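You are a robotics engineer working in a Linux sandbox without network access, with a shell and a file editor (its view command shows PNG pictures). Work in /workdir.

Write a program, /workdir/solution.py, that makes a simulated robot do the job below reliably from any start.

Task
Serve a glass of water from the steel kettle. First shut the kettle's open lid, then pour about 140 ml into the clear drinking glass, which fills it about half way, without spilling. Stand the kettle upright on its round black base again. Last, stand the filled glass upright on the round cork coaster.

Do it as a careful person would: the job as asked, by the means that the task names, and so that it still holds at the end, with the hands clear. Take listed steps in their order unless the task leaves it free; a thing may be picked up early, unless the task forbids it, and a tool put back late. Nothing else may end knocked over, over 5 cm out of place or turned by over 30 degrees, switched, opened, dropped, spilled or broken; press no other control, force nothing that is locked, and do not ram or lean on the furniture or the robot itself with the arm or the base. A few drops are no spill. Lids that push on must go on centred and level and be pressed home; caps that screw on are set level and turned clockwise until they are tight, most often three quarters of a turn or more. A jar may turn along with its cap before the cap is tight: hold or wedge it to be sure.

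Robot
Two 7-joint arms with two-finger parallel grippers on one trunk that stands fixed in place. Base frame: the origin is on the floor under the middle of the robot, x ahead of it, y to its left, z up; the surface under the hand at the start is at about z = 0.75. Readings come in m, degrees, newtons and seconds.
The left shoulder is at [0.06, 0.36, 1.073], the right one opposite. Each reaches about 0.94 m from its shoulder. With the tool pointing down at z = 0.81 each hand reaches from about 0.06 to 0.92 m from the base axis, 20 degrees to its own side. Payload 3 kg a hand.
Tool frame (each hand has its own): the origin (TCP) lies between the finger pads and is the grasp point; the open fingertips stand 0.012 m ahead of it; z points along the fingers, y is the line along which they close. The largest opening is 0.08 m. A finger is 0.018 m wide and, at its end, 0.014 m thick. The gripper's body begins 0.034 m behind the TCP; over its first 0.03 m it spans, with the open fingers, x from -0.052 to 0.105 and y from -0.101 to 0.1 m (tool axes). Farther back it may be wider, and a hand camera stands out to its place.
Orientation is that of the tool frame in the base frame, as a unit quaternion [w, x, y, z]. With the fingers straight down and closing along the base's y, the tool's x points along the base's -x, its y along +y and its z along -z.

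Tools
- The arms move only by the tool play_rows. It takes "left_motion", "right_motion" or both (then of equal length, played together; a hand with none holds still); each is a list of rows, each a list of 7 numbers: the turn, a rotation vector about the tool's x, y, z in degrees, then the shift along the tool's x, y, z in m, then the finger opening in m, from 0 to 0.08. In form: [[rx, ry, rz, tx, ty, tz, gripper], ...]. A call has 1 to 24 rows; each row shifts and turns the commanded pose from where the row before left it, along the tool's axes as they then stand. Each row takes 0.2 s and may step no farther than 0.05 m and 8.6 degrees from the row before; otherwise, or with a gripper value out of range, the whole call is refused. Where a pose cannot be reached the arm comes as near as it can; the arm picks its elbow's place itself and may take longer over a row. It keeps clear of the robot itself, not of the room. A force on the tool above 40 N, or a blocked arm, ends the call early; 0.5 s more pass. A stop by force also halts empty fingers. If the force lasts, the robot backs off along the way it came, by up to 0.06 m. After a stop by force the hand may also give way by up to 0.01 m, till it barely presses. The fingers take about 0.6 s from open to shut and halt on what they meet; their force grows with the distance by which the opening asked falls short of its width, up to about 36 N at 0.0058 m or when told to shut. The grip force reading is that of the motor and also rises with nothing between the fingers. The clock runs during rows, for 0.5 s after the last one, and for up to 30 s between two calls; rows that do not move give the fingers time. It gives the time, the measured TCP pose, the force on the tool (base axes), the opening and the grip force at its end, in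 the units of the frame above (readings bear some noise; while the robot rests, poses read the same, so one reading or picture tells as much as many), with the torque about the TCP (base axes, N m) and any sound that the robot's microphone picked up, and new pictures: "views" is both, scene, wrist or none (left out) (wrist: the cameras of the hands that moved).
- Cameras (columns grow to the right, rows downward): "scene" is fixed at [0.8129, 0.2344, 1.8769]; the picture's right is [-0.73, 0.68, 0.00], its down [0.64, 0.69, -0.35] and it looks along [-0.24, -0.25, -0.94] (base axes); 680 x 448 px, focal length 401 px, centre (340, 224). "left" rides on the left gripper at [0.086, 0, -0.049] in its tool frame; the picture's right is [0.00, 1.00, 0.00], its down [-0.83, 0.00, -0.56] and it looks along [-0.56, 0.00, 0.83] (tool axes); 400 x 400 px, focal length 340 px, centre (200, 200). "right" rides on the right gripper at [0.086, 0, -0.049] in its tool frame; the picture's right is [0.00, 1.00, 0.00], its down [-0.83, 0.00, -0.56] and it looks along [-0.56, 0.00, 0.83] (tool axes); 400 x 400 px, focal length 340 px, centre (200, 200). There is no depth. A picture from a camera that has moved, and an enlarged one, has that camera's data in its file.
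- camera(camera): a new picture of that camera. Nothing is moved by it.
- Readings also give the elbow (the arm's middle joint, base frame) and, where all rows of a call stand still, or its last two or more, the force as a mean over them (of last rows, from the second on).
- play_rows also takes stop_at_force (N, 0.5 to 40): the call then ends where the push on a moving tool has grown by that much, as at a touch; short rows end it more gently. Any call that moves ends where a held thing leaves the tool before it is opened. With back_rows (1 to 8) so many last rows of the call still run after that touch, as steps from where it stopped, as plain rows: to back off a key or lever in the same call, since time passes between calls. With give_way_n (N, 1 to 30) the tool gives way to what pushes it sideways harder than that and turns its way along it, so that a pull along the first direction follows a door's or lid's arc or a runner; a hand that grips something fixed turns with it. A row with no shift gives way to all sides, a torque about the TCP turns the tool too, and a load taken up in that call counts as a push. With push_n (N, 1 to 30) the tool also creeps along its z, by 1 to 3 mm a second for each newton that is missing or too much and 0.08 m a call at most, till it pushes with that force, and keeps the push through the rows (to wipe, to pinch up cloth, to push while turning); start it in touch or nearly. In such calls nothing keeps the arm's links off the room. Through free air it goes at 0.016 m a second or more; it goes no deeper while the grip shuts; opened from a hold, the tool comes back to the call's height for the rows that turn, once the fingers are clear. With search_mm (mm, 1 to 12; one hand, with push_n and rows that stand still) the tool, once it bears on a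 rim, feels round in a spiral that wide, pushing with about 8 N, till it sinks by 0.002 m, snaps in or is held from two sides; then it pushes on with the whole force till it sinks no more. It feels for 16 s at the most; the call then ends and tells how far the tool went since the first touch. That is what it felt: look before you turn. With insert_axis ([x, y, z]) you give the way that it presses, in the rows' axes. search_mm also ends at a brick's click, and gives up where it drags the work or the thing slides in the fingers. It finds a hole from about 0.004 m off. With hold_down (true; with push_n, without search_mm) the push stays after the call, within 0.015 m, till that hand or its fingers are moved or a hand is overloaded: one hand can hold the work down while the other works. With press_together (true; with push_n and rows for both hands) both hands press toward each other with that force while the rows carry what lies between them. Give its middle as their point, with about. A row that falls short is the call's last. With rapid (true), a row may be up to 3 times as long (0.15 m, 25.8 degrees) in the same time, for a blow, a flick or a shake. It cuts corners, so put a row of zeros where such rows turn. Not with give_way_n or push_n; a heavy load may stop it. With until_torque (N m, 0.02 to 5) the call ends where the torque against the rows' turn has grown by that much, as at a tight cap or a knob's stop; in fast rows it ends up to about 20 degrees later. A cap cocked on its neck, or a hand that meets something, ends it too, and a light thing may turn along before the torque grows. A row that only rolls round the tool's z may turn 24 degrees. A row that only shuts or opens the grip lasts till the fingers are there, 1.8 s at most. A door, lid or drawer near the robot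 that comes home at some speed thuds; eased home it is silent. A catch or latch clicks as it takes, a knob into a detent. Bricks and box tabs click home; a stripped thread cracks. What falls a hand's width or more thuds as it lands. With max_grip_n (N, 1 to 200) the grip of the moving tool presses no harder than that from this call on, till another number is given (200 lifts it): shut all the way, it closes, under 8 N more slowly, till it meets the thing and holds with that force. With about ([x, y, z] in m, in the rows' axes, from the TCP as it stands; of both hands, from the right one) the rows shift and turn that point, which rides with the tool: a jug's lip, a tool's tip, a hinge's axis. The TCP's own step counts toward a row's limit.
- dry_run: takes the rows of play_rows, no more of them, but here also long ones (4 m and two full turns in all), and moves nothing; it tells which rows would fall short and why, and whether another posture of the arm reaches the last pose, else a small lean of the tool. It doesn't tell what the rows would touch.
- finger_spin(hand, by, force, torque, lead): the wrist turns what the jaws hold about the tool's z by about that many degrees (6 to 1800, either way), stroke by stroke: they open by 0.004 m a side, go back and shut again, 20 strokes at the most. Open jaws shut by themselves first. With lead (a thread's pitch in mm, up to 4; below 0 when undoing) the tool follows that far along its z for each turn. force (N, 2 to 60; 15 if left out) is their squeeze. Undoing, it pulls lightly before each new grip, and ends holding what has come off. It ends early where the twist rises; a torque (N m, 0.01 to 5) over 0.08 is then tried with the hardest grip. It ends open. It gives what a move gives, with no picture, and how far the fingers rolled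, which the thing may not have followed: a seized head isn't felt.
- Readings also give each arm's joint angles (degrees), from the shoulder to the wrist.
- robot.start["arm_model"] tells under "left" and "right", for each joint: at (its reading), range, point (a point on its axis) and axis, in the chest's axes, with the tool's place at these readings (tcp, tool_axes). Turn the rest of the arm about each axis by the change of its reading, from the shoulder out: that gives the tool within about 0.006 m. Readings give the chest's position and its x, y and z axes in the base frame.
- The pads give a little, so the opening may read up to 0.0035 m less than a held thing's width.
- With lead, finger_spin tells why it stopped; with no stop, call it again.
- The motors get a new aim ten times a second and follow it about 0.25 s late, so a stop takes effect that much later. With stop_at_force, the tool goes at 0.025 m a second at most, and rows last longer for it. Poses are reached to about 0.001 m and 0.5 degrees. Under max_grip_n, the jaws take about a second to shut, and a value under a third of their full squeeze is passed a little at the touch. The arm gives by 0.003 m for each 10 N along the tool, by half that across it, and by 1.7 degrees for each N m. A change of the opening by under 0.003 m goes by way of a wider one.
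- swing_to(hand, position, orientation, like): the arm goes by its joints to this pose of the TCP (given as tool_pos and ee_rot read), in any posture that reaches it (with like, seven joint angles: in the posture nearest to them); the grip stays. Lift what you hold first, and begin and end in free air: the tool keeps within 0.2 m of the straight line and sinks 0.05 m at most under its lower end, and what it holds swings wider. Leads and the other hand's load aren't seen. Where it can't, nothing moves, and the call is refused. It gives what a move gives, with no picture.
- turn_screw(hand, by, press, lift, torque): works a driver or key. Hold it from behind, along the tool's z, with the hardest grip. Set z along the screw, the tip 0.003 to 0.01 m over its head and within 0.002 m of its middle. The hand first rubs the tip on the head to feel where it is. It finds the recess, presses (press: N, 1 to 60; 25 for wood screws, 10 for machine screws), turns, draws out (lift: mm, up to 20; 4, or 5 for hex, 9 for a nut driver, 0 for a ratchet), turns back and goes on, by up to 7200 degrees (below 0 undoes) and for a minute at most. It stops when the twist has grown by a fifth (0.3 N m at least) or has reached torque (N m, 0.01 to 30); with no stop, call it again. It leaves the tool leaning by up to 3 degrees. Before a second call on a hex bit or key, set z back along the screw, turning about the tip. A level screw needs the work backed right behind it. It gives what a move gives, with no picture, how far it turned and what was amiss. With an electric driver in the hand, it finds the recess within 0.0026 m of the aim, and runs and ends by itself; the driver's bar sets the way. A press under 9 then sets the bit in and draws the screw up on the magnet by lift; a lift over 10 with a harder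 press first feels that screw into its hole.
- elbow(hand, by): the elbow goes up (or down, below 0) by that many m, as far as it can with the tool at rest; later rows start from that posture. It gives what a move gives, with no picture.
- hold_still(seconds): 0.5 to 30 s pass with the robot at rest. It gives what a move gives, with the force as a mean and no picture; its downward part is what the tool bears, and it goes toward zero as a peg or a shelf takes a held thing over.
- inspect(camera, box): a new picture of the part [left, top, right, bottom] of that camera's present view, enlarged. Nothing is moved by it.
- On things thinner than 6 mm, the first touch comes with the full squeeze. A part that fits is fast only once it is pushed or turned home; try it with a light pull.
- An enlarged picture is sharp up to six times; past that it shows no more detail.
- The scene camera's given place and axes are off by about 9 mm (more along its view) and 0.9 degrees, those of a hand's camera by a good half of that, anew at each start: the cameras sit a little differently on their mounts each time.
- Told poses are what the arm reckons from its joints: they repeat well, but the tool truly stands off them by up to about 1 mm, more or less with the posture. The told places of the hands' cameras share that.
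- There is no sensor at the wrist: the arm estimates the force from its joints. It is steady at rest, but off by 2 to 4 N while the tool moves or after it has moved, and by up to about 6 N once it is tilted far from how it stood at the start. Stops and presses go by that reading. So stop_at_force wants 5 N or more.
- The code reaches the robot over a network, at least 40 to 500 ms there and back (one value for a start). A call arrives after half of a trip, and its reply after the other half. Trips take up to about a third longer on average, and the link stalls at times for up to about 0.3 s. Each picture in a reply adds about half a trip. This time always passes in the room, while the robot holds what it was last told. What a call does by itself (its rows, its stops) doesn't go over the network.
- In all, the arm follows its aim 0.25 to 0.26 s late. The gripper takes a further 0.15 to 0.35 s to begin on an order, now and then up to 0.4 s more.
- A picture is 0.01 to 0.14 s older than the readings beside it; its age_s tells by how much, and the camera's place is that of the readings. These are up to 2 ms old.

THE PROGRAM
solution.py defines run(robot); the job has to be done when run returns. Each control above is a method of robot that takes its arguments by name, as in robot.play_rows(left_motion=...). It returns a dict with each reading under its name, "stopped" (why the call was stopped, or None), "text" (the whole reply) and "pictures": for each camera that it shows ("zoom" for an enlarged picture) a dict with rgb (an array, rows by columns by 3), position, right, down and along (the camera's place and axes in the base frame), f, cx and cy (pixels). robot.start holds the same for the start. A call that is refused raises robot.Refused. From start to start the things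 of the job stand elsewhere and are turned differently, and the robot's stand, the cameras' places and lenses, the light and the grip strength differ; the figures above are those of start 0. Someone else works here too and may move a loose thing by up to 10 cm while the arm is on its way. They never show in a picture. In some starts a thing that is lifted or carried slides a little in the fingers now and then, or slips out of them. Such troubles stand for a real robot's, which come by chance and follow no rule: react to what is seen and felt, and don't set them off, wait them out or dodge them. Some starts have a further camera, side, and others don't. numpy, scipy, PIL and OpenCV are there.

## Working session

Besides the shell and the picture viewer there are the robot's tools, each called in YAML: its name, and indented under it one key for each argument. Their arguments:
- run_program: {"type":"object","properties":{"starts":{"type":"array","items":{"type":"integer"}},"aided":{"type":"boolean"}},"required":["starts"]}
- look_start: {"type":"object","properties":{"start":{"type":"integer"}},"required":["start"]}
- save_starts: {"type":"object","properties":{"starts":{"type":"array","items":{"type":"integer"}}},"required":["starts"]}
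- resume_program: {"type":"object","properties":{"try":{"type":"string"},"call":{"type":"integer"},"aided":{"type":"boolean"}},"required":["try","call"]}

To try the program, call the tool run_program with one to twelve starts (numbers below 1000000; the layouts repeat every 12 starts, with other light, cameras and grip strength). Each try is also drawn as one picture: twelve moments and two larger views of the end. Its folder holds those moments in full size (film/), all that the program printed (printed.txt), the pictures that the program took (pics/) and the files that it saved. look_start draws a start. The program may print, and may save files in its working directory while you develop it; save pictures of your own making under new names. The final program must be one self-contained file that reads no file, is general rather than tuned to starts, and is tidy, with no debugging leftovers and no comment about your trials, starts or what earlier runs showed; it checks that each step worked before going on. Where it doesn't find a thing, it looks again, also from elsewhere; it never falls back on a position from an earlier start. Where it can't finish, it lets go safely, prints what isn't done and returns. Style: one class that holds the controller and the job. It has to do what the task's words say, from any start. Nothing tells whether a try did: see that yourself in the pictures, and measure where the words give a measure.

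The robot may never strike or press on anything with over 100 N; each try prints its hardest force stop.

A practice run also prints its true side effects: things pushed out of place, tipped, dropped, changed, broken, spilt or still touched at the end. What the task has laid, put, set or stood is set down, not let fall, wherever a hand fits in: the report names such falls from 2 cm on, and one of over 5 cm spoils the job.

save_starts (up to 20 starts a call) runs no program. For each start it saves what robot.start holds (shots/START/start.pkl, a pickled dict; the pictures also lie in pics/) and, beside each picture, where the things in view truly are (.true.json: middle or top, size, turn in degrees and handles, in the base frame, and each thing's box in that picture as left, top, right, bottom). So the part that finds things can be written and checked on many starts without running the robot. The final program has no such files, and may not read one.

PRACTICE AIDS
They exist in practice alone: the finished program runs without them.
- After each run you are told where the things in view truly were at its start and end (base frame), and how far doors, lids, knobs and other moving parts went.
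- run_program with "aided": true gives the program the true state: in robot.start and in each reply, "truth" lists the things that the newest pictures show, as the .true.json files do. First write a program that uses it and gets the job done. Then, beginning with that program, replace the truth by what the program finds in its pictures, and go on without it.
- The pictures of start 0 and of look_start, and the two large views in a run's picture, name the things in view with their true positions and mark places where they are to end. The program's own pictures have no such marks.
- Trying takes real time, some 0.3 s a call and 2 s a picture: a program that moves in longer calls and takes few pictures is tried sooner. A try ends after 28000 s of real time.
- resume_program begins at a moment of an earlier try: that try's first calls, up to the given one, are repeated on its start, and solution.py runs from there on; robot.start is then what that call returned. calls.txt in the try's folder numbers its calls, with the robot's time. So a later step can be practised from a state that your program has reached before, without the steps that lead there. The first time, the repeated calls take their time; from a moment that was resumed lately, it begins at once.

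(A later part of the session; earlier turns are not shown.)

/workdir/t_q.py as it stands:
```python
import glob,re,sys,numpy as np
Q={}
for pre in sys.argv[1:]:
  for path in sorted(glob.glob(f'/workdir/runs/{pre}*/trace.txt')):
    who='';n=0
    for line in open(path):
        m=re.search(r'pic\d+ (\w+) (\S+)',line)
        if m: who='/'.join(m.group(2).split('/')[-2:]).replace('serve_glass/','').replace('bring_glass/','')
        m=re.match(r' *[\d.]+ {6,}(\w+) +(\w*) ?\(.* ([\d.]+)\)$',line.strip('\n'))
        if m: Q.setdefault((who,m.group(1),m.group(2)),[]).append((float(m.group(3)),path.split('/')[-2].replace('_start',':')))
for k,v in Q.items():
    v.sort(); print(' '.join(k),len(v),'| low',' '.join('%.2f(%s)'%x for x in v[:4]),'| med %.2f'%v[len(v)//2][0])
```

```bash
cd /workdir && sed -n 380,700p src/30_job.py
```

```text
            axes = axes if heading is None else pointing(heading)
            if apart(point, self.pose(hand)[0]) > 0.002 and not self.shift_glass(hand, point + lift, axes):
                return False
        return True

    def centre_on_coaster(self, hand):
        """Brings the carried glass over the middle of the coaster as the hand's camera sees it."""
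        for _ in range(2):
            if self.sight(self.look(hand), "coaster", 0.2) is None:
                del self.place["coaster"]
                return
            p, R = self.pose(hand)
            goal = np.array([*self.place["coaster"][:2], p[2]])
            if apart(p, goal) < 0.004 or self.posture(hand, (goal, R))[1] > 8 or not self.shift_glass(hand, goal, R):
                return

    def set_glass_down(self, hand):
        """Lowers the glass until it stands, clear of the coaster's edge, and lets go."""
        (p, R), coaster = self.pose(hand), self.coaster_top()
        if self.state[hand + "_grip_width"] > 0.06 and 0.035 < apart(p, coaster) < 0.09:
            aside = (0.095 - apart(p, coaster)) * toward(bearing(p - coaster))
            self.try_move(hand, (p + 0.004 * Z, R), (p + 0.004 * Z + aside, R), step=0.008)
        for _ in range(2):
            p, R = self.pose(hand)
            bottom = self.floor(p) + (GRASP_HEIGHT - 0.002) * Z
            if self.state[hand + "_grip_width"] > 0.06 and p[2] > bottom[2] + 0.005:
                self.try_move(hand, (bottom, R), step=0.002, stop_at_force=6)
        self.place["glass"] = self.floor(self.pose(hand)[0])
        self.release_glass(hand)

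    def by_the_wall(self, place):
        """Whether an upright hand there would touch the side wall, or what hangs on it abreast of the kettle."""
        return self.wall - place[1] < (0.19 if place[0] > self.kettle[0][0] - 0.17 else 0.095)

    def draw_out_glass(self):
        """Takes the glass by its rim, with the hand leaning away from the wall, and stands it farther out."""
        middle = self.place["glass"] + (GLASS_HEIGHT - 0.012) * Z
        pinches = [(middle + np.sign(middle[0] - 0.6) * GLASS_RIM * axes[:, 1], axes) for axes in PINCH_AXES]
        rim, axes = min(pinches, key=lambda pose: self.posture("left", pose)[1])
        self.rest("right")
        self.rise("left")
        self.swing("left", (rim + [0, -0.05, 0.1], axes), self.posture("left", (rim, axes))[0])
        self.move("left", (rim + 0.035 * Z, axes), opening=PINCH_OPENING, step=0.02)
        if not self.try_move("left", (rim, axes), step=0.004, stop_at_force=6):
            self.grip("left", 0.0, max_grip_n=20)
            self.try_move("left", (rim + 0.01 * Z, axes), (rim + [0, -0.08, 0.01], axes), step=0.008)
            self.try_move("left", (self.pose("left")[0] - 0.012 * Z, axes), step=0.002, stop_at_force=6)
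            self.grip("left", PINCH_OPENING, max_grip_n=200)
        self.rise("left")
        self.grip("left", OPEN)
        self.scan("glass")

    def bring_glass(self, goal_now):
        """Moves the glass until it is seen standing at the goal, which may change as things are moved."""
        for _ in range(14):
            for name in FINDERS:
                if name not in self.place:
                    self.scan(name)
            if self.by_the_wall(self.place["glass"]):
                self.draw_out_glass()
                continue
            hand, stop = self.choose_hand(goal_now())
            self.rest(OTHER[hand])
            axes = pointing(self.hand_heading(hand, self.place["glass"]))
            if not self.hover(hand, axes):
                continue
            if self.glass_at(goal_now()):
                return self.rise(hand)
            if not self.grasp_glass(hand, axes):
                continue
            if self.carry_glass(hand, stop) and stop[2] > DESK:
                self.centre_on_coaster(hand)
            self.set_glass_down(hand)
            view = self.look(hand)
            if apart(self.coaster_top(), self.place["glass"]) < 0.06 and self.sight(view, "coaster", 0.22) is None:
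                del self.place["coaster"]
            if self.sight(view, "glass", 0.45) is not None and self.glass_at(goal_now()):
                return self.rise(hand)
        raise RuntimeError("the glass could not be brought to its place")

    def glass_at(self, goal):
        return "coaster" in self.place and apart(self.place["glass"], goal) < 0.011

    def coaster_top(self):
        return self.place.get("coaster", NOWHERE) + COASTER_HEIGHT * Z

    def serve_glass(self):
        self.rest("right")
        self.scan("coaster")
        self.bring_glass(self.coaster_top)
        self.done("stand the glass on the coaster")

    # ---- the kettle

    def watch_pose(self, place, distance, height):
        return place - distance * toward(-45) + height * Z - WATCH_AXES @ CAMERA, WATCH_AXES

    def pour_spot(self):
        """A free place before the kettle where one hand can pour and the other can watch."""
        ideal = self.kettle[0] + [-0.19, 0.16, 0]
        spots = ideal + grid(span(0.06, 0.02), span(0.04, 0.02), [0.0])
        if (abs(self.place["glass"] - ideal) < [0.062, 0.03, 0.001]).all():
            spots = np.vstack([self.place["glass"], sorted(spots, key=lambda p: apart(p, ideal))])
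        else:
            spots = sorted(spots, key=lambda p: apart(p, ideal))
        for spot in spots:
            if (apart(spot, self.coaster_top()) > 0.105
                    and self.posture("left", self.watch_pose(spot, 0.28, 0.15))[1] < 2):
                return spot
        raise RuntimeError("there is no free place to pour")

    def handle_pose(self, x=0.0, y=0.0, z=0.0, slope=0.0):
        """Pose of the right hand at this offset from the handle's loop, its fingers sloping down."""
        return self.at_kettle(*(HOLD + [x, y, z])), self.kettle[1] @ turn(X, slope) @ SIDEWAYS

    def face_handle(self):
        """Brings the right hand level with the handle, finding the kettle on the way; tells whether it did."""
        self.grip("right", OPEN)
        self.swing("right", self.handle_pose(0.03, 0.15, 0.2, 35), [15, 30, 0, 110, -140, 65, 60])
        before, above = self.kettle[0], self.look("right")
        if not self.sight_kettle(above, 0.27, 0.04, 4) or apart(before, self.kettle[0]) > 0.03:
            return False
        self.move("right", self.handle_pose(0.03, 0.16, 0.02))
        views = [above, self.look("right")]
        place, heading, quality = refine_kettle(views, self.kettle[0], bearing(self.kettle[1][:, 0]))
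        if quality < 0.2 or apart(place, self.kettle[0]) > 0.01:
            self.move("right", self.handle_pose(0.03, 0.15, 0.2, 35))
            return False
        self.kettle = place, turn(Z, heading)
        return True

    def lift_kettle(self):
        """Spreads the fingers inside the handle's loop and lifts; tells whether the kettle's weight is felt."""
        self.move("right", self.handle_pose(y=0.06, z=0.002), self.handle_pose(y=0.045, z=0.002), opening=ENTRY_OPENING)
        self.try_move("right", self.handle_pose(y=-0.002, z=0.002), step=0.004, stop_at_force=6)
        p, R = self.pose("right")
        if np.linalg.norm(p - self.at_kettle(*HOLD)) < 0.008:
            free = self.state["right_force"][2]
            self.grip("right", HANG_OPENING)
            self.in_hand = SIDEWAYS.T @ -HOLD, SIDEWAYS.T
            self.try_move("right", (p + 0.016 * Z, R), step=0.004)
            if free - self.state["right_force"][2] > 4:
                self.place["base"] = self.kettle[0]
                return True
            self.try_move("right", (p, R), step=0.004)
        self.release_kettle()
        return False

    def release_kettle(self):
        self.grip("right", ENTRY_OPENING)
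        self.in_hand = None
        for _ in range(3):
            p, R = self.pose("right")
            self.move("right", (on_desk(p) + (HOLD[2] + 0.002) * Z, R))
            p, R = self.pose("right")
            if not self.try_move("right", (p - 0.045 * R[:, 2], R), step=0.005, stop_at_force=6):
                break
        self.move("right", self.handle_pose(0.03, 0.16, 0.02), self.handle_pose(0.03, 0.15, 0.2, 35))

    def take_kettle(self):
        return any(self.face_handle() and self.lift_kettle() for _ in range(2))

    def carrying(self, place, axes):
        """Pose of the right hand that gives the carried kettle this pose."""
        offset, relative = self.in_hand
        return place - axes @ relative.T @ offset, axes @ relative.T

    def carried(self):
        (p, R), (offset, relative) = self.pose("right"), self.in_hand
        return p + R @ offset, R @ relative

    def sight_carried(self, view, least):
        """Updates how the kettle hangs in the hand; tells whether it shows."""
        place, axes, quality = refine_held(view, *self.carried())
        if quality >= least:
            p, R = self.pose("right")
            self.in_hand = R.T @ (place - p), R.T @ axes
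        return quality >= least

    def pouring(self, tilt):
        height, short = (np.interp(tilt, POUR_PATH[0], row) for row in POUR_PATH[1:])
        axes = turn(Z, POUR_HEADING) @ turn(Y, tilt)
        lip = self.place["glass"] + (GLASS_HEIGHT + height) * Z - short * toward(POUR_HEADING)
        return self.carrying(lip - axes @ LIP, axes)

    def above_base(self, height):
        return self.carrying(self.place["base"] + height * Z, self.kettle[1])

    def zoom_on_glass(self, wide):
        """An enlarged picture of the glass, with the camera axes of the wide view."""
        middle = self.place["glass"] + 0.065 * Z
        uv, half = project(wide, middle), 0.09 * wide["f"] / np.linalg.norm(middle - wide["position"])
        box = np.clip([*(uv - half), *(uv + half)], 0, wide["log"].shape[0]).astype(int).tolist()
        view = make_view(self.robot.inspect(camera="left", box=box)["pictures"]["zoom"])
        return dict(view, position=wide["position"], axes=wide["axes"])

    def pour(self):
        """Tilts the kettle over the glass until the water stands at its mark; False if glass or kettle are amiss."""
        glass, already = self.place["glass"], self.millilitres
        self.move("right", self.above_base(0.12), *map(self.pouring, POUR_PATH[0, :2]), step=0.03, degrees=5)
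        wide = self.look("left")
        wide["axes"] = confirm_glass(self.zoom_on_glass(wide), glass)
        if wide["axes"] is None:
            return False
        self.move("right", *map(self.pouring, POUR_PATH[0, 2:5]), step=0.02, degrees=5)
        if not self.sight_carried(dict(self.look("left"), axes=wide["axes"]), 0.18):
            return False
        tilt = POUR_PATH[0, 4]
        self.move("right", self.pouring(tilt), step=0.01)
        before = self.zoom_on_glass(wide)

        def measure(least):
            view = self.zoom_on_glass(wide)
            self.millilitres = max(least, water_in(view, before, glass))
            return glass_shows(view, glass)

        for _ in range(4):
            while tilt < MOST_TILT:
                last = self.millilitres
                if not measure(last):
                    return False
                missing = TARGET_ML - self.millilitres - 0.3 * (self.millilitres - last)
                if missing < 5:
                    break
                tilt += np.clip(0.45 * missing / ML_PER_DEGREE, 0.25, 1.8 if self.millilitres > already else 3.0)
                self.move("right", self.pouring(tilt), step=0.01, degrees=1.0)
            self.move("right", *[self.pouring(tilt - 8)] * 3, degrees=4)
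            if not measure(already):
                return False
            if self.millilitres > TARGET_ML - 8 or tilt >= MOST_TILT:
                break
            tilt -= 0.5
            self.move("right", self.pouring(tilt), step=0.01, degrees=2.0)
        return True

    def right_kettle(self):
        """Brings the kettle upright along the pouring path and back over its base."""
        tilt = np.degrees(np.arccos(min(1.0, self.carried()[1][2, 2])))
        path = [self.pouring(t) for t in POUR_PATH[0, ::-1] if t < tilt - 4] if tilt > 10 else []
        self.move("right", *path, self.above_base(0.12), step=0.03, degrees=5)

    def seat_kettle(self):
        """Lowers the kettle onto its base as the left camera sees them; tells whether it sank into its seat."""
        view = self.look("left")
        base, quality = find_round(view, base_score, self.place["base"], (0.12, 0.12), 0.004)
        if quality > 0.35:
            self.place["base"] = base
        self.sight_carried(view, 0.3)
        self.move("right", self.above_base(0.04), self.above_base(0.016), step=0.02)
        for _ in range(2):
            self.try_move("right", self.above_base(-0.012), step=0.0015, stop_at_force=6)
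            if self.pose("right")[0][2] < DESK + HOLD[2] + 0.004:
                return True
        return False

    def put_kettle_back(self):
        """Stands the kettle on its base and lets go; tells whether it is then seen seated."""
        self.right_kettle()
        self.rise("left", 0.26)
        self.move("left", self.watch_pose(self.place["base"], 0.4, 0.33))
        for tries_left in (2, 1, 0):
            if self.seat_kettle() or not tries_left:
                break
            self.move("right", self.above_base(0.12), step=0.02)
        self.kettle = self.place["base"], self.kettle[1]
        self.release_kettle()
        shows = self.sight_kettle(self.look("left"), 0.42, 0.04, 16)
        return shows and apart(self.kettle[0], self.place["base"]) < 0.008

    def fill_glass(self):
        for _ in range(4):
            self.scan("glass", "coaster")
            self.bring_glass(self.pour_spot)
            self.swing("left", self.watch_pose(self.place["glass"], 0.28, 0.28))
            self.move("left", self.watch_pose(self.place["glass"], 0.28, 0.15))
            if not self.take_kettle():
                self.rest("right")
                self.scan_for_kettle()
                continue
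            poured = self.pour()
            if abs(self.millilitres - TARGET_ML) < 25:
                self.done("pour the water")
            seated = self.put_kettle_back() or (self.take_kettle() and self.put_kettle_back())
            self.rest("right")
            if poured or self.millilitres > TARGET_ML - 15:
                if seated:
                    self.done("stand the kettle on its base")
                return
        raise RuntimeError("the glass could not be filled")

    def let_go(self):
        """Sets down whatever a hand still holds and takes both hands away."""
        if self.in_hand is not None:
            self.put_kettle_back()
        if self.glass_hand:
            self.set_glass_down(self.glass_hand)
        for hand in ("right", "left"):
            self.rest(hand)


def run(robot):
    WaterServer(robot).run()
```

run_program:
  starts: [52010,1010,2018,3014,4010,5018,6014,1018,2014,3010,4018,5014]

```text
start 52010: the program ran to its end; ended at 256 s after 159 calls; force stops 0; side effects: none; picture: runs/035_start52010/film.png
truly, at the start (base frame, m): kettle lid middle [0.832, 0.051, 0.996], turned to 79.9 degrees (shut 0.0, open 80.0); kettle middle [0.832, 0.058, 0.858], turned -93.0 degrees; glass middle [0.577, 0.441, 0.8], turned 5.0 degrees; coaster top [0.519, 0.217, 0.756], turned -156.0 degrees; wall socket switch middle [0.419, 0.591, 1.076], turned to 0.0 degrees (shut 0.0, open 14.0); spray trigger middle [0.686, -0.18, 0.917], turned to -0.0 degrees (shut 0.0, open 20.0); hair dryer lead middle [0.773, 0.592, 1.217]; kettle switch middle [0.828, -0.016, 0.947], turned to 0.0 degrees (shut 0.0, open 14.0); hair dryer middle [0.81, 0.524, 1.168], turned -89.0 degrees; coiled cord middle [0.773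, 0.541, 1.014]; spray bottle middle [0.665, -0.186, 0.853], turned -165.0 degrees; red cloth middle [0.682, -0.081, 0.761], its own corners [[0.625, -0.136, 0.756], [0.609, -0.124, 0.757], [0.744, -0.121, 0.759], [0.758, -0.114, 0.756]], 43% lying open; tray middle [0.71, -0.117, 0.759], turned -93.0 degrees
truly, at the end (base frame, m): kettle lid middle [0.833, 0.09, 0.942], turned to -0.0 degrees (shut 0.0, open 80.0); kettle middle [0.831, 0.063, 0.858], turned -94.0 degrees; glass middle [0.516, 0.219, 0.806], turned 9.0 degrees; coaster top [0.519, 0.217, 0.756], turned -155.0 degrees; wall socket switch middle [0.419, 0.591, 1.076], turned to 0.0 degrees (shut 0.0, open 14.0)
truly, parts that move: kettle lid turns from 0 (shut) to 80 (open) degrees: 79.9 at the start, -0 to 79.9 on the way, -0 at the end; wall socket switch turns from 0 (shut) to 14 (open) degrees: 0 at the start, 0 to 0 on the way, 0 at the end; spray trigger turns from 0 (shut) to 20 (open) degrees: -0 at the start, -0 to -0 on the way, -0 at the end; kettle switch turns from 0 (shut) to 14 (open) degrees: 0 at the start, 0 to 0 on the way, 0 at the end; kettle socket switch turns from 0 (shut) to 14 (open) degrees: 14 at the start, 14 to 14 on the way, 14 at the end; left desk drawer slides from 0 (shut) to 350 (open) mm: 0 at the start, 0 to 0 on the way, 0 at the end
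Served about 145 ml.
t 256.2 real 1000

start 1010: the program ran to its end; ended at 171 s after 136 calls; force stops 0; side effects: none; picture: runs/035_start1010/film.png
truly, at the start (base frame, m): kettle lid middle [0.832, 0.051, 0.996], turned to 79.9 degrees (shut 0.0, open 80.0); kettle middle [0.832, 0.058, 0.858], turned -93.0 degrees; glass middle [0.577, 0.441, 0.8], turned 5.0 degrees; coaster top [0.519, 0.217, 0.756], turned -156.0 degrees; hair dryer switch middle [0.801, 0.513, 1.128], slid to -0.0 (shut 0.0, open 0.012); hair dryer lead middle [0.773, 0.592, 1.217]; hair dryer middle [0.81, 0.524, 1.168], turned -89.0 degrees; coiled cord middle [0.773, 0.541, 1.014]; spray trigger middle [0.686, -0.18, 0.917], turned to -0.0 degrees (shut 0.0, open 20.0); kettle switch middle [0.828, -0.016, 0.947], turned to 0.0 degrees (shut 0.0, open 14.0); spray bottle middle [0.665, -0.186, 0.853], turned -165.0 degrees
truly, at the end (base frame, m): kettle lid middle [0.832, 0.089, 0.942], turned to -0.0 degrees (shut 0.0, open 80.0); kettle middle [0.832, 0.061, 0.858], turned -89.0 degrees; glass middle [0.52, 0.219, 0.806], turned 6.0 degrees; wall socket switch middle [0.419, 0.591, 1.076], turned to 0.0 degrees (shut 0.0, open 14.0)
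truly, parts that move: kettle lid turns from 0 (shut) to 80 (open) degrees: 79.9 at the start, -0 to 79.9 on the way, -0 at the end; hair dryer switch slides from 0 (shut) to 12 (open) mm: -0 at the start, -0 to -0 on the way, -0 at the end; spray trigger turns from 0 (shut) to 20 (open) degrees: -0 at the start, -0 to -0 on the way, -0 at the end; kettle switch turns from 0 (shut) to 14 (open) degrees: 0 at the start, 0 to 0 on the way, 0 at the end; kettle socket switch turns from 0 (shut) to 14 (open) degrees: 14 at the start, 14 to 14 on the way, 14 at the end; left desk drawer slides from 0 (shut) to 350 (open) mm: 0 at the start, 0 to 0 on the way, 0 at the end; wall socket switch turns from 0 (shut) to 14 (open) degrees: 0 at the start, 0 to 0 on the way, 0 at the end
Served about 148 ml.
t 171.0 real 813

start 2018: the program ran to its end; ended at 217 s after 136 calls; force stops 0; side effects: none; picture: runs/035_start2018/film.png
truly, at the start (base frame, m): kettle lid middle [0.832, 0.051, 0.996], turned to 79.9 degrees (shut 0.0, open 80.0); kettle middle [0.832, 0.058, 0.858], turned -93.0 degrees; glass middle [0.577, 0.441, 0.8], turned 5.0 degrees; coaster top [0.519, 0.217, 0.756], turned -156.0 degrees; spray trigger middle [0.686, -0.18, 0.917], turned to -0.0 degrees (shut 0.0, open 20.0); hair dryer middle [0.81, 0.524, 1.168], turned -89.0 degrees; kettle switch middle [0.828, -0.016, 0.947], turned to 0.0 degrees (shut 0.0, open 14.0); spray bottle middle [0.665, -0.186, 0.853], turned -165.0 degrees; coiled cord middle [0.773, 0.541, 1.014]; red cloth middle [0.682, -0.081, 0.761], its own corners [[0.625, -0.136, 0.756], [0.609, -0.124, 0.757], [0.744, -0.121, 0.759], [0.758, -0.114, 0.756]], 43% lying open; tray middle [0.71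, -0.117, 0.759], turned -93.0 degrees
truly, at the end (base frame, m): kettle lid middle [0.834, 0.088, 0.942], turned to -0.0 degrees (shut 0.0, open 80.0); kettle middle [0.834, 0.06, 0.858], turned -90.0 degrees; glass middle [0.518, 0.218, 0.806], turned 5.0 degrees; coaster top [0.519, 0.217, 0.756], turned -156.0 degrees
truly, parts that move: kettle lid turns from 0 (shut) to 80 (open) degrees: 79.9 at the start, -0 to 79.9 on the way, -0 at the end; spray trigger turns from 0 (shut) to 20 (open) degrees: -0 at the start, -0 to -0 on the way, -0 at the end; kettle switch turns from 0 (shut) to 14 (open) degrees: 0 at the start, 0 to 0 on the way, 0 at the end; kettle socket switch turns from 0 (shut) to 14 (open) degrees: 14 at the start, 14 to 14 on the way, 14 at the end; left desk drawer slides from 0 (shut) to 350 (open) mm: 0 at the start, 0 to 0 on the way, 0 at the end
Served about 143 ml.
t 217.2 real 991

start 3014: the program ran to its end; ended at 205 s after 132 calls; force stops 0; side effects: none; picture: runs/035_start3014/film.png
truly, at the start (base frame, m): kettle lid middle [0.832, 0.051, 0.996], turned to 79.9 degrees (shut 0.0, open 80.0); kettle middle [0.832, 0.058, 0.858], turned -93.0 degrees; glass middle [0.577, 0.441, 0.8], turned 5.0 degrees; coaster top [0.519, 0.217, 0.756], turned -156.0 degrees; hair dryer lead middle [0.773, 0.592, 1.217]; hair dryer middle [0.81, 0.524, 1.168], turned -89.0 degrees; coiled cord middle [0.773, 0.541, 1.014]; spray trigger middle [0.686, -0.18, 0.917], turned to -0.0 degrees (shut 0.0, open 20.0)
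truly, at the end (base frame, m): kettle lid middle [0.833, 0.087, 0.942], turned to -0.0 degrees (shut 0.0, open 80.0); kettle middle [0.833, 0.059, 0.858], turned -90.0 degrees; glass middle [0.52, 0.214, 0.806], turned 5.0 degrees
truly, parts that move: kettle lid turns from 0 (shut) to 80 (open) degrees: 79.9 at the start, -0 to 79.9 on the way, -0 at the end; spray trigger turns from 0 (shut) to 20 (open) degrees: -0 at the start, -0 to -0 on the way, -0 at the end; kettle switch turns from 0 (shut) to 14 (open) degrees: 0 at the start, 0 to 0 on the way, 0 at the end; kettle socket switch turns from 0 (shut) to 14 (open) degrees: 14 at the start, 14 to 14 on the way, 14 at the end; left desk drawer slides from 0 (shut) to 350 (open) mm: 0 at the start, 0 to 0 on the way, 0 at the end
Served about 136 ml.
t 204.5 real 883

start 4010: the program ran to its end; ended at 183 s after 134 calls; force stops 0; side effects: none; picture: runs/035_start4010/film.png
truly, at the start (base frame, m): kettle lid middle [0.832, 0.051, 0.996], turned to 79.9 degrees (shut 0.0, open 80.0); kettle middle [0.832, 0.058, 0.858], turned -93.0 degrees; glass middle [0.577, 0.441, 0.8], turned 5.0 degrees; coaster top [0.519, 0.217, 0.756], turned -156.0 degrees; hair dryer middle [0.81, 0.524, 1.168], turned -89.0 degrees; hair dryer switch middle [0.801, 0.513, 1.128], slid to -0.0 (shut 0.0, open 0.012); wall socket switch middle [0.419, 0.591, 1.076], turned to 0.0 degrees (shut 0.0, open 14.0); hair dryer lead middle [0.773, 0.592, 1.217]; spray trigger middle [0.686, -0.18, 0.917], turned to -0.0 degrees (shut 0.0, open 20.0); coiled cord middle [0.773, 0.541, 1.014]; kettle switch middle [0.828, -0.016, 0.947], turned to 0.0 degrees (shut 0.0, open 14.0); hair dryer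 plug middle [0.907, 0.586, 1.182], turned -3.0 degrees; spray bottle middle [0.665, -0.186, 0.853], turned -165.0 degrees
truly, at the end (base frame, m): kettle lid middle [0.833, 0.088, 0.942], turned to -0.0 degrees (shut 0.0, open 80.0); kettle middle [0.832, 0.06, 0.858], turned -91.0 degrees; glass middle [0.521, 0.216, 0.806], turned 5.0 degrees; coaster top [0.519, 0.217, 0.756], turned -156.0 degrees; wall socket switch middle [0.419, 0.591, 1.076], turned to 0.0 degrees (shut 0.0, open 14.0)
truly, parts that move: kettle lid turns from 0 (shut) to 80 (open) degrees: 79.9 at the start, -0 to 79.9 on the way, -0 at the end; hair dryer switch slides from 0 (shut) to 12 (open) mm: -0 at the start, -0 to -0 on the way, -0 at the end; wall socket switch turns from 0 (shut) to 14 (open) degrees: 0 at the start, 0 to 0 on the way, 0 at the end; spray trigger turns from 0 (shut) to 20 (open) degrees: -0 at the start, -0 to -0 on the way, -0 at the end; kettle switch turns from 0 (shut) to 14 (open) degrees: 0 at the start, 0 to 0 on the way, 0 at the end; kettle socket switch turns from 0 (shut) to 14 (open) degrees: 14 at the start, 14 to 14 on the way, 14 at the end; left desk drawer slides from 0 (shut) to 350 (open) mm: 0 at the start, 0 to 0 on the way, 0 at the end
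Served about 136 ml.
t 182.7 real 815

start 5018: the program ran to its end; ended at 201 s after 146 calls; force stops 0; side effects: none; picture: runs/035_start5018/film.png
truly, at the start (base frame, m): kettle lid middle [0.832, 0.051, 0.996], turned to 79.9 degrees (shut 0.0, open 80.0); kettle middle [0.832, 0.058, 0.858], turned -93.0 degrees; glass middle [0.577, 0.441, 0.8], turned 5.0 degrees; coaster top [0.519, 0.217, 0.756], turned -156.0 degrees; wall socket switch middle [0.419, 0.591, 1.076], turned to 0.0 degrees (shut 0.0, open 14.0); spray trigger middle [0.686, -0.18, 0.917], turned to -0.0 degrees (shut 0.0, open 20.0); coaster middle [0.519, 0.217, 0.753], turned -156.0 degrees
truly, at the end (base frame, m): kettle lid middle [0.831, 0.086, 0.942], turned to -0.0 degrees (shut 0.0, open 80.0); kettle middle [0.831, 0.059, 0.858], turned -90.0 degrees; glass middle [0.52, 0.216, 0.806], turned 9.0 degrees; coaster top [0.519, 0.217, 0.756], turned -156.0 degrees; wall socket switch middle [0.419, 0.591, 1.076], turned to 0.0 degrees (shut 0.0, open 14.0)
truly, parts that move: kettle lid turns from 0 (shut) to 80 (open) degrees: 79.9 at the start, -0 to 79.9 on the way, -0 at the end; wall socket switch turns from 0 (shut) to 14 (open) degrees: 0 at the start, 0 to 0 on the way, 0 at the end; spray trigger turns from 0 (shut) to 20 (open) degrees: -0 at the start, -0 to -0 on the way, -0 at the end; hair dryer switch slides from 0 (shut) to 12 (open) mm: -0 at the start, -0 to -0 on the way, -0 at the end; kettle switch turns from 0 (shut) to 14 (open) degrees: 0 at the start, 0 to 0 on the way, 0 at the end; kettle socket switch turns from 0 (shut) to 14 (open) degrees: 14 at the start, 14 to 14 on the way, 14 at the end; left desk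 drawer slides from 0 (shut) to 350 (open) mm: 0 at the start, 0 to 0 on the way, 0 at the end
Served about 138 ml.
t 201.2 real 895

start 6014: the program ran to its end; ended at 181 s after 137 calls; force stops 0; side effects: none; picture: runs/035_start6014/film.png
truly, at the start (base frame, m): kettle lid middle [0.832, 0.051, 0.996], turned to 79.9 degrees (shut 0.0, open 80.0); kettle middle [0.832, 0.058, 0.858], turned -93.0 degrees; glass middle [0.577, 0.441, 0.8], turned 5.0 degrees; coaster top [0.519, 0.217, 0.756], turned -156.0 degrees; wall socket switch middle [0.419, 0.591, 1.076], turned to 0.0 degrees (shut 0.0, open 14.0); hair dryer switch middle [0.801, 0.513, 1.128], slid to -0.0 (shut 0.0, open 0.012); hair dryer middle [0.81, 0.524, 1.168], turned -89.0 degrees; hair dryer lead middle [0.773, 0.592, 1.217]; coiled cord middle [0.773, 0.541, 1.014]; spray trigger middle [0.686, -0.18, 0.917], turned to -0.0 degrees (shut 0.0, open 20.0); kettle switch middle [0.828, -0.016, 0.947], turned to 0.0 degrees (shut 0.0, open 14.0)
truly, at the end (base frame, m): kettle lid middle [0.831, 0.09, 0.942], turned to -0.0 degrees (shut 0.0, open 80.0); kettle middle [0.83, 0.063, 0.858], turned -92.0 degrees; glass middle [0.52, 0.218, 0.806], turned 5.0 degrees; wall socket switch middle [0.419, 0.591, 1.076], turned to 0.0 degrees (shut 0.0, open 14.0)
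truly, parts that move: kettle lid turns from 0 (shut) to 80 (open) degrees: 79.9 at the start, -0 to 79.9 on the way, -0 at the end; wall socket switch turns from 0 (shut) to 14 (open) degrees: 0 at the start, 0 to 0 on the way, 0 at the end; hair dryer switch slides from 0 (shut) to 12 (open) mm: -0 at the start, -0 to -0 on the way, -0 at the end; spray trigger turns from 0 (shut) to 20 (open) degrees: -0 at the start, -0 to -0 on the way, -0 at the end; kettle switch turns from 0 (shut) to 14 (open) degrees: 0 at the start, 0 to 0 on the way, 0 at the end; kettle socket switch turns from 0 (shut) to 14 (open) degrees: 14 at the start, 14 to 14 on the way, 14 at the end; left desk drawer slides from 0 (shut) to 350 (open) mm: 0 at the start, 0 to 0 on the way, 0 at the end
Served about 143 ml.
t 180.8 real 822

start 1018: the program ran to its end; ended at 196 s after 147 calls; force stops 0; side effects: none; picture: runs/035_start1018/film.png
truly, at the start (base frame, m): kettle lid middle [0.832, 0.001, 0.996], turned to 79.9 degrees (shut 0.0, open 80.0); kettle middle [0.832, 0.008, 0.858], turned -93.0 degrees; glass middle [0.499, 0.256, 0.8], turned -149.0 degrees; coaster top [0.515, 0.104, 0.756], turned -66.0 degrees; spray trigger middle [0.686, -0.23, 0.917], turned to -0.0 degrees (shut 0.0, open 20.0); hair dryer switch middle [0.801, 0.464, 1.128], slid to -0.0 (shut 0.0, open 0.012); hair dryer middle [0.81, 0.474, 1.168], turned -89.0 degrees; hair dryer lead middle [0.773, 0.542, 1.217]; kettle switch middle [0.828, -0.066, 0.947], turned to 0.0 degrees (shut 0.0, open 14.0); coiled cord middle [0.773, 0.491, 1.014]; spray bottle middle [0.665, -0.236, 0.853], turned -165.0 degrees; red cloth middle [0.682, -0.131, 0.761], its own corners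 [[0.625, -0.186, 0.756], [0.609, -0.174, 0.757], [0.744, -0.171, 0.759], [0.758, -0.164, 0.756]], 43% lying open
truly, at the end (base frame, m): kettle lid middle [0.831, 0.04, 0.942], turned to -0.0 degrees (shut 0.0, open 80.0); kettle middle [0.831, 0.012, 0.858], turned -89.0 degrees; glass middle [0.516, 0.105, 0.806], turned -147.0 degrees; wall socket switch middle [0.419, 0.541, 1.076], turned to 0.0 degrees (shut 0.0, open 14.0)
truly, parts that move: kettle lid turns from 0 (shut) to 80 (open) degrees: 79.9 at the start, -0 to 79.9 on the way, -0 at the end; spray trigger turns from 0 (shut) to 20 (open) degrees: -0 at the start, -0 to -0 on the way, -0 at the end; hair dryer switch slides from 0 (shut) to 12 (open) mm: -0 at the start, -0 to -0 on the way, -0 at the end; kettle switch turns from 0 (shut) to 14 (open) degrees: 0 at the start, 0 to 0 on the way, 0 at the end; kettle socket switch turns from 0 (shut) to 14 (open) degrees: 14 at the start, 14 to 14 on the way, 14 at the end; left desk drawer slides from 0 (shut) to 350 (open) mm: 0 at the start, 0 to 0 on the way, 0 at the end; wall socket switch turns from 0 (shut) to 14 (open) degrees: 0 at the start, 0 to 0 on the way, 0 at the end
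Served about 142 ml.
t 195.7 real 853

start 2014: the program ran to its end; ended at 235 s after 135 calls; force stops 0; side effects: none; picture: runs/035_start2014/film.png
truly, at the start (base frame, m): kettle lid middle [0.832, 0.001, 0.996], turned to 79.9 degrees (shut 0.0, open 80.0); kettle middle [0.832, 0.008, 0.858], turned -93.0 degrees; glass middle [0.499, 0.256, 0.8], turned -149.0 degrees; coaster top [0.515, 0.104, 0.756], turned -66.0 degrees; spray trigger middle [0.686, -0.23, 0.917], turned to -0.0 degrees (shut 0.0, open 20.0); wall socket switch middle [0.419, 0.541, 1.076], turned to 0.0 degrees (shut 0.0, open 14.0); kettle switch middle [0.828, -0.066, 0.947], turned to 0.0 degrees (shut 0.0, open 14.0); hair dryer switch middle [0.801, 0.463, 1.128], slid to -0.0 (shut 0.0, open 0.012); hair dryer middle [0.81, 0.474, 1.168], turned -89.0 degrees; hair dryer lead middle [0.773, 0.542, 1.217]; spray bottle middle [0.665, -0.236, 0.853], turned -165.0 degrees; coiled cord middle [0.773, 0.491, 1.014]; red cloth middle [0.682, -0.131, 0.761], its own corners [[0.625, -0.186, 0.756], [0.609, -0.174, 0.757], [0.744, -0.171, 0.759], [0.758, -0.164, 0.756]], 43% lying open
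truly, at the end (base frame, m): kettle lid middle [0.832, 0.04, 0.942], turned to -0.0 degrees (shut 0.0, open 80.0); kettle middle [0.832, 0.013, 0.858], turned -91.0 degrees; glass middle [0.515, 0.105, 0.806], turned -149.0 degrees; coaster top [0.515, 0.104, 0.756], turned -66.0 degrees; wall socket switch middle [0.419, 0.541, 1.076], turned to 0.0 degrees (shut 0.0, open 14.0)
truly, parts that move: kettle lid turns from 0 (shut) to 80 (open) degrees: 79.9 at the start, -0 to 79.9 on the way, -0 at the end; spray trigger turns from 0 (shut) to 20 (open) degrees: -0 at the start, -0 to -0 on the way, -0 at the end; wall socket switch turns from 0 (shut) to 14 (open) degrees: 0 at the start, 0 to 0 on the way, 0 at the end; kettle switch turns from 0 (shut) to 14 (open) degrees: 0 at the start, 0 to 0 on the way, 0 at the end; hair dryer switch slides from 0 (shut) to 12 (open) mm: -0 at the start, -0 to -0 on the way, -0 at the end; kettle socket switch turns from 0 (shut) to 14 (open) degrees: 14 at the start, 14 to 14 on the way, 14 at the end; left desk drawer slides from 0 (shut) to 350 (open) mm: 0 at the start, 0 to 0 on the way, 0 at the end
Served about 137 ml.
t 234.7 real 949

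start 3010: the program ran to its end; ended at 184 s after 139 calls; force stops 0; side effects: none; picture: runs/035_start3010/film.png
truly, at the start (base frame, m): kettle lid middle [0.832, 0.001, 0.996], turned to 79.9 degrees (shut 0.0, open 80.0); kettle middle [0.832, 0.008, 0.858], turned -93.0 degrees; glass middle [0.499, 0.256, 0.8], turned -149.0 degrees; coaster top [0.515, 0.104, 0.756], turned -66.0 degrees; hair dryer middle [0.81, 0.474, 1.168], turned -89.0 degrees; spray trigger middle [0.686, -0.23, 0.917], turned to -0.0 degrees (shut 0.0, open 20.0); coiled cord middle [0.773, 0.491, 1.014]; hair dryer lead middle [0.773, 0.542, 1.217]; kettle switch middle [0.828, -0.066, 0.947], turned to 0.0 degrees (shut 0.0, open 14.0); wall socket switch middle [0.419, 0.541, 1.076], turned to 0.0 degrees (shut 0.0, open 14.0); spray bottle middle [0.665, -0.236, 0.853], turned -165.0 degrees; red cloth middle [0.682, -0.131, 0.761], its own corners [[0.625, -0.186, 0.756], [0.609, -0.174, 0.757], [0.744, -0.171, 0.759], [0.758, -0.164, 0.756]], 43% lying open; tray middle [0.71, -0.167, 0.759], turned -93.0 degrees; coaster middle [0.515, 0.104, 0.753], turned -66.0 degrees
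truly, at the end (base frame, m): kettle lid middle [0.833, 0.037, 0.942], turned to -0.0 degrees (shut 0.0, open 80.0); kettle middle [0.835, 0.01, 0.858], turned -85.0 degrees; glass middle [0.515, 0.104, 0.806], turned -150.0 degrees
truly, parts that move: kettle lid turns from 0 (shut) to 80 (open) degrees: 79.9 at the start, -0 to 79.9 on the way, -0 at the end; spray trigger turns from 0 (shut) to 20 (open) degrees: -0 at the start, -0 to -0 on the way, -0 at the end; kettle switch turns from 0 (shut) to 14 (open) degrees: 0 at the start, 0 to 0 on the way, 0 at the end; wall socket switch turns from 0 (shut) to 14 (open) degrees: 0 at the start, 0 to 0 on the way, 0 at the end; kettle socket switch turns from 0 (shut) to 14 (open) degrees: 14 at the start, 14 to 14 on the way, 14 at the end; left desk drawer slides from 0 (shut) to 350 (open) mm: 0 at the start, 0 to 0 on the way, 0 at the end
Served about 143 ml.
t 184.3 real 849

start 4018: the program ran to its end; ended at 172 s after 137 calls; force stops 0; side effects: none; picture: runs/035_start4018/film.png
truly, at the start (base frame, m): kettle lid middle [0.832, 0.001, 0.996], turned to 79.9 degrees (shut 0.0, open 80.0); kettle middle [0.832, 0.008, 0.858], turned -93.0 degrees; glass middle [0.499, 0.256, 0.8], turned -149.0 degrees; coaster top [0.515, 0.104, 0.756], turned -66.0 degrees; hair dryer middle [0.81, 0.474, 1.168], turned -89.0 degrees; coiled cord middle [0.773, 0.491, 1.014]; spray trigger middle [0.686, -0.23, 0.917], turned to -0.0 degrees (shut 0.0, open 20.0); kettle switch middle [0.828, -0.066, 0.947], turned to 0.0 degrees (shut 0.0, open 14.0); spray bottle middle [0.665, -0.236, 0.853], turned -165.0 degrees
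truly, at the end (base frame, m): kettle lid middle [0.836, 0.038, 0.942], turned to -0.0 degrees (shut 0.0, open 80.0); kettle middle [0.833, 0.011, 0.858], turned -96.0 degrees; glass middle [0.517, 0.104, 0.806], turned -149.0 degrees; coaster top [0.515, 0.104, 0.756], turned -66.0 degrees
truly, parts that move: kettle lid turns from 0 (shut) to 80 (open) degrees: 79.9 at the start, -0 to 79.9 on the way, -0 at the end; spray trigger turns from 0 (shut) to 20 (open) degrees: -0 at the start, -0 to -0 on the way, -0 at the end; kettle switch turns from 0 (shut) to 14 (open) degrees: 0 at the start, 0 to 0 on the way, 0 at the end; kettle socket switch turns from 0 (shut) to 14 (open) degrees: 14 at the start, 14 to 14 on the way, 14 at the end; left desk drawer slides from 0 (shut) to 350 (open) mm: 0 at the start, 0 to 0 on the way, 0 at the end
Served about 142 ml.
t 172.4 real 808

start 5014: the program ran to its end; ended at 178 s after 142 calls; force stops 0; side effects: none; picture: runs/035_start5014/film.png
truly, at the start (base frame, m): kettle lid middle [0.832, 0.001, 0.996], turned to 79.9 degrees (shut 0.0, open 80.0); kettle middle [0.832, 0.008, 0.858], turned -93.0 degrees; glass middle [0.499, 0.256, 0.8], turned -149.0 degrees; coaster top [0.515, 0.104, 0.756], turned -66.0 degrees; spray trigger middle [0.686, -0.23, 0.917], turned to -0.0 degrees (shut 0.0, open 20.0); hair dryer middle [0.81, 0.474, 1.168], turned -89.0 degrees; hair dryer switch middle [0.801, 0.463, 1.128], slid to -0.0 (shut 0.0, open 0.012); hair dryer lead middle [0.773, 0.542, 1.217]; kettle switch middle [0.828, -0.066, 0.947], turned to 0.0 degrees (shut 0.0, open 14.0); spray bottle middle [0.665, -0.236, 0.853], turned -165.0 degrees; coiled cord middle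 [0.773, 0.491, 1.014]; red cloth middle [0.682, -0.131, 0.761], its own corners [[0.625, -0.186, 0.756], [0.609, -0.174, 0.757], [0.744, -0.171, 0.759], [0.758, -0.164, 0.756]], 43% lying open; tray middle [0.71, -0.167, 0.759], turned -93.0 degrees; coaster middle [0.515, 0.104, 0.753], turned -66.0 degrees
truly, at the end (base frame, m): kettle lid middle [0.83, 0.039, 0.942], turned to -0.0 degrees (shut 0.0, open 80.0); kettle middle [0.83, 0.011, 0.858], turned -89.0 degrees; glass middle [0.515, 0.103, 0.806], turned -153.0 degrees
truly, parts that move: kettle lid turns from 0 (shut) to 80 (open) degrees: 79.9 at the start, -0 to 79.9 on the way, -0 at the end; spray trigger turns from 0 (shut) to 20 (open) degrees: -0 at the start, -0 to -0 on the way, -0 at the end; hair dryer switch slides from 0 (shut) to 12 (open) mm: -0 at the start, -0 to -0 on the way, -0 at the end; kettle switch turns from 0 (shut) to 14 (open) degrees: 0 at the start, 0 to 0 on the way, 0 at the end; kettle socket switch turns from 0 (shut) to 14 (open) degrees: 14 at the start, 14 to 14 on the way, 14 at the end; left desk drawer slides from 0 (shut) to 350 (open) mm: 0 at the start, 0 to 0 on the way, 0 at the end
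Served about 144 ml.
t 178.3 real 860
```

```bash
cd /workdir && python summ.py 035; python t_q.py 035; grep -c STOP runs/035_*/trace.txt; grep STOP runs/035_*/trace.txt | sed 's/runs.035_start//; s/.trace.txt//' | cut -c1-230 | grep -v -e seat_kettle -e push_lid | head -50
```

```text
035_start1010 ml [14, 37, 73, 104, 124, 138, 148]
    glass w |76.0 76.0 76.0 76.0 76.0 76.0 76.0 76.0 76.0 76.0 |75.4 75.4 75.4 75.4 75.4 75.4 75.4 75.4 75.4
    lip in hand 
035_start1018 ml [8, 31, 55, 87, 118, 132, 141]
    glass w |75.6 75.6 75.6 75.6 75.6 75.6 75.6 75.6 75.6 75.6 75.6 75.6 |75.6 75.6 75.6 75.6 75.6 75.6 75.6 75.6 75.6 75.6 75.6 75.6
    lip in hand 
035_start2014 ml [11, 35, 72, 106, 130, 137]
    glass w |75.2 75.2 75.2 75.2 75.2 75.2 75.2 75.2 75.2 |75.2 75.2 75.2 75.2 75.2 75.2 75.2 75.2 75.2 75.2 75.2 75.2
    lip in hand 
035_start2018 ml [17, 36, 76, 104, 127, 140, 142]
    glass w |75.8 75.8 75.8 75.8 75.8 75.8 75.8 75.8 75.8 75.8 |75.5 75.5 75.5 75.5 75.5 75.5 75.5 75.5
    lip in hand 
035_start3010 ml [19, 37, 67, 102, 125, 137, 142]
    glass w |75.2 75.2 75.2 75.2 75.2 75.2 75.2 75.2 75.2 |75.2 75.2 75.2 75.2 75.2 75.2 75.2 75.2 75.2 75.2 75.2 75.2
    lip in hand 
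035_start3014 ml [17, 42, 86, 109, 131, 135]
    glass w |75.6 75.6 75.6 75.6 75.6 75.6 75.6 75.6 75.6 75.6 |75.2 75.2 75.2 75.2 75.2 75.2 75.2 75.2
    lip in hand 
035_start4010 ml [7, 30, 53, 85, 117, 131, 136]
    glass w |75.9 75.9 75.9 75.9 75.9 75.9 75.9 75.9 75.9 75.9 |75.4 75.4 75.4 75.4 75.4 75.4 75.4 75.4 75.4
    lip in hand 
035_start4018 ml [29, 55, 91, 121, 137, 141]
    glass w |75.1 75.1 75.1 75.1 75.1 75.1 75.1 75.1 75.1 |75.3 75.3 75.3 75.3 75.3 75.3 75.3 75.3 75.3 75.3 75.3 75.3
    lip in hand 
035_start5014 ml [35, 67, 99, 121, 135, 143]
    glass w |74.8 74.8 74.8 74.8 74.8 74.8 74.8 |74.6 74.6 74.6 74.6 74.6 74.6 74.6 74.6 74.6 74.6 74.6 74.6
    lip in hand 
035_start5018 ml [10, 36, 75, 105, 117, 134, 138]
    glass w |75.1 75.1 75.1 75.1 75.1 75.1 75.1 75.1 75.1 75.1 75.1 75.1 75.1 |75.8 75.8 75.8 75.8 75.8 75.8 75.8 75.8
    lip in hand 
035_start6014 ml [5, 42, 66, 109, 124, 135, 142]
    glass w |75.6 75.6 75.6 75.6 75.6 75.6 75.6 75.6 75.6 75.6 |75.3 75.3 75.3 75.3 75.3 75.3 75.3 75.3 75.3
    lip in hand 
035_start52010 ml [14, 34, 69, 104, 126, 140, 144]
    glass w |76.0 76.0 76.0 76.0 77.1 |75.7 75.7 75.7 75.7 75.7 75.7 |76.0 76.0 76.0 76.0 76.0 76.0 76.0 76.0 76.0
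    lip in hand 
calibrate finger_fit  24 | low 0.41(035:5014) 0.42(035:1018) 0.43(035:1010) 0.44(035:2014) | med 0.46
shut_lid/scan_for_kettle find_kettle  12 | low 0.59(035:4018) 0.61(035:5014) 0.63(035:3014) 0.63(035:5018) | med 0.63
shut_lid/look_at_lid find_kettle  24 | low 0.61(035:3014) 0.61(035:3010) 0.61(035:3014) 0.62(035:5014) | med 0.64
scan find_round rim_score 12 | low 0.73(035:3014) 0.76(035:5014) 0.80(035:4010) 0.81(035:5018) | med 0.86
scan find_round cork_score 24 | low 0.62(035:5014) 0.63(035:5014) 0.63(035:3014) 0.63(035:3014) | med 0.65
hover find_round rim_score 87 | low 0.15(035:5014) 0.29(035:5018) 0.31(035:52010) 0.46(035:5018) | med 0.77
bring_glass find_round rim_score 25 | low 0.72(035:52010) 0.76(035:3014) 0.76(035:6014) 0.76(035:1010) | med 0.85
take_kettle/face_handle find_kettle  12 | low 0.40(035:1010) 0.40(035:4018) 0.40(035:5018) 0.40(035:6014) | med 0.42
take_kettle/face_handle refine_kettle  12 | low 0.36(035:4018) 0.37(035:2018) 0.38(035:1018) 0.39(035:6014) | med 0.42
pour/zoom_on_glass aim_at_glass  60 | low 0.17(035:3014) 0.19(035:4018) 0.20(035:3010) 0.20(035:4010) | med 0.45
pour refine_held  12 | low 0.27(035:3014) 0.27(035:5014) 0.28(035:4010) 0.29(035:2018) | med 0.30
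put_kettle_back/seat_kettle find_round base_score 12 | low 0.70(035:5014) 0.70(035:3014) 0.72(035:4010) 0.72(035:5018) | med 0.73
put_kettle_back/seat_kettle refine_held  12 | low 0.45(035:3014) 0.45(035:5014) 0.45(035:2018) 0.45(035:5018) | med 0.46
put_kettle_back find_kettle  12 | low 0.51(035:5014) 0.54(035:6014) 0.54(035:3014) 0.54(035:5018) | med 0.55
centre_on_coaster find_round cork_score 15 | low 0.34(035:2018) 0.39(035:2018) 0.41(035:3014) 0.42(035:52010) | med 0.43
bring_glass find_round cork_score 12 | low 0.45(035:52010) 0.47(035:1010) 0.47(035:3014) 0.47(035:2018) | med 0.49
hover/scan find_round rim_score 3 | low 0.72(035:5018) 0.77(035:5014) 0.88(035:52010) | med 0.77
runs/035_start1010/trace.txt:3
runs/035_start1018/trace.txt:4
runs/035_start2014/trace.txt:1
runs/035_start2018/trace.txt:4
runs/035_start3010/trace.txt:1
runs/035_start3014/trace.txt:3
runs/035_start4010/trace.txt:2
runs/035_start4018/trace.txt:3
runs/035_start5014/trace.txt:1
runs/035_start5018/trace.txt:2
runs/035_start52010/trace.txt:6
runs/035_start6014/trace.txt:1
1010:  59.7 #46 play_ l bring_glass/set_glass_down [0.6445, 0.247, 0.8217] F [-0.9, -0.8, -0.7] w 0.076 STOP stopped in row 7 (left hand): the force on the tool changed by as much as was asked; the commanded pose now lies on the r
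1010: 163.5 #130 play_ l serve_glass/bring_glass/set_glass_down [0.5197, 0.2196, 0.8268] F [-1.5, 0.3, -1.1] w 0.0754 STOP stopped in row 7 (left hand): the force on the tool changed by as much as was asked; the commanded pose now
1018:  73.5 #55 play_ l bring_glass/set_glass_down [0.6429, 0.1966, 0.8214] F [0.2, -1.3, -1.7] w 0.0756 STOP stopped in row 7 (left hand): the force on the tool changed by as much as was asked; the commanded pose now lies on the 
1018:  96.0 #69 play_ r take_kettle/lift_kettle [0.8177, -0.0554, 0.8815] F [-1.9, -1.3, -1.9] w 0.0195 STOP stopped in row 12 (right hand): the force on the tool changed by as much as was asked; the commanded pose now lies on the
1018: 187.4 #141 play_ l serve_glass/bring_glass/set_glass_down [0.5161, 0.1046, 0.8267] F [2.6, -1.8, -1.0] w 0.0756 STOP stopped in row 7 (left hand): the force on the tool changed by as much as was asked; the commanded pose now
2018:  75.3 #46 play_ l bring_glass/set_glass_down [0.6468, 0.2448, 0.8209] F [-1.8, -0.6, -0.6] w 0.0758 STOP stopped in row 7 (left hand): the force on the tool changed by as much as was asked; the commanded pose now lies on the
2018: 103.9 #60 play_ r take_kettle/lift_kettle [0.8171, -0.0061, 0.8797] F [-1.2, 4.3, -0.6] w 0.0198 STOP stopped in row 12 (right hand): the force on the tool changed by as much as was asked; the commanded pose now lies on the 
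2018: 208.0 #130 play_ l serve_glass/bring_glass/set_glass_down [0.5188, 0.2171, 0.8282] F [-1.4, -0.7, -2.3] w 0.0755 STOP stopped in row 7 (left hand): the force on the tool changed by as much as was asked; the commanded pose no
3014:  73.3 #46 play_ l bring_glass/set_glass_down [0.6441, 0.2444, 0.8209] F [1.2, 1.0, -0.3] w 0.0756 STOP stopped in row 7 (left hand): the force on the tool changed by as much as was asked; the commanded pose now lies on the r
3014: 101.0 #60 play_ r take_kettle/lift_kettle [0.8177, -0.0073, 0.8804] F [0.4, 0.7, -0.7] w 0.0199 STOP stopped in row 12 (right hand): the force on the tool changed by as much as was asked; the commanded pose now lies on the r
4010: 174.9 #128 play_ l serve_glass/bring_glass/set_glass_down [0.5203, 0.2158, 0.8268] F [0.2, -0.1, -2.3] w 0.0754 STOP stopped in row 7 (left hand): the force on the tool changed by as much as was asked; the commanded pose now
4018:  60.7 #45 play_ l bring_glass/set_glass_down [0.6457, 0.1944, 0.8209] F [0.7, -0.6, -1.2] w 0.0751 STOP stopped in row 7 (left hand): the force on the tool changed by as much as was asked; the commanded pose now lies on the 
4018:  82.5 #59 play_ r take_kettle/lift_kettle [0.8161, -0.0554, 0.8823] F [-3.9, -1.0, -0.2] w 0.0196 STOP stopped in row 12 (right hand): the force on the tool changed by as much as was asked; the commanded pose now lies on the
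5014: 170.8 #136 play_ l serve_glass/bring_glass/set_glass_down [0.514, 0.1038, 0.8272] F [-0.3, 2.0, -3.9] w 0.0746 STOP stopped in row 7 (left hand): the force on the tool changed by as much as was asked; the commanded pose now 
5018:  79.3 #58 play_ l bring_glass/set_glass_down [0.644, 0.2439, 0.8213] F [-1.9, 0.8, -2.0] w 0.0751 STOP stopped in row 7 (left hand): the force on the tool changed by as much as was asked; the commanded pose now lies on the r
52010:  70.5 #41 play_ l bring_glass/set_glass_down [0.6016, 0.3658, 0.8327] F [0.9, -0.7, -0.4] w 0.0771 STOP stopped in row 3 (left hand): the force on the tool changed by as much as was asked; the commanded pose now lies on the
52010:  72.0 #42 play_ l bring_glass/set_glass_down [0.6016, 0.3658, 0.8327] F [0.5, -1.5, -1.3] w 0.0771 STOP stopped in row 3 (left hand): the force on the tool changed by as much as was asked; the commanded pose now lies on the
52010: 114.8 #70 play_ l bring_glass/set_glass_down [0.6402, 0.2459, 0.8204] F [1.1, 0.3, -1.7] w 0.0757 STOP stopped in row 7 (left hand): the force on the tool changed by as much as was asked; the commanded pose now lies on the 
52010: 142.1 #84 play_ r take_kettle/lift_kettle [0.8162, -0.0072, 0.8814] F [-2.9, 0.9, 2.1] w 0.0197 STOP stopped in row 12 (right hand): the force on the tool changed by as much as was asked; the commanded pose now lies on the 
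52010: 246.6 #153 play_ l serve_glass/bring_glass/set_glass_down [0.5138, 0.2172, 0.8268] F [-0.2, 0.6, -1.6] w 0.076 STOP stopped in row 7 (left hand): the force on the tool changed by as much as was asked; the commanded pose now
```

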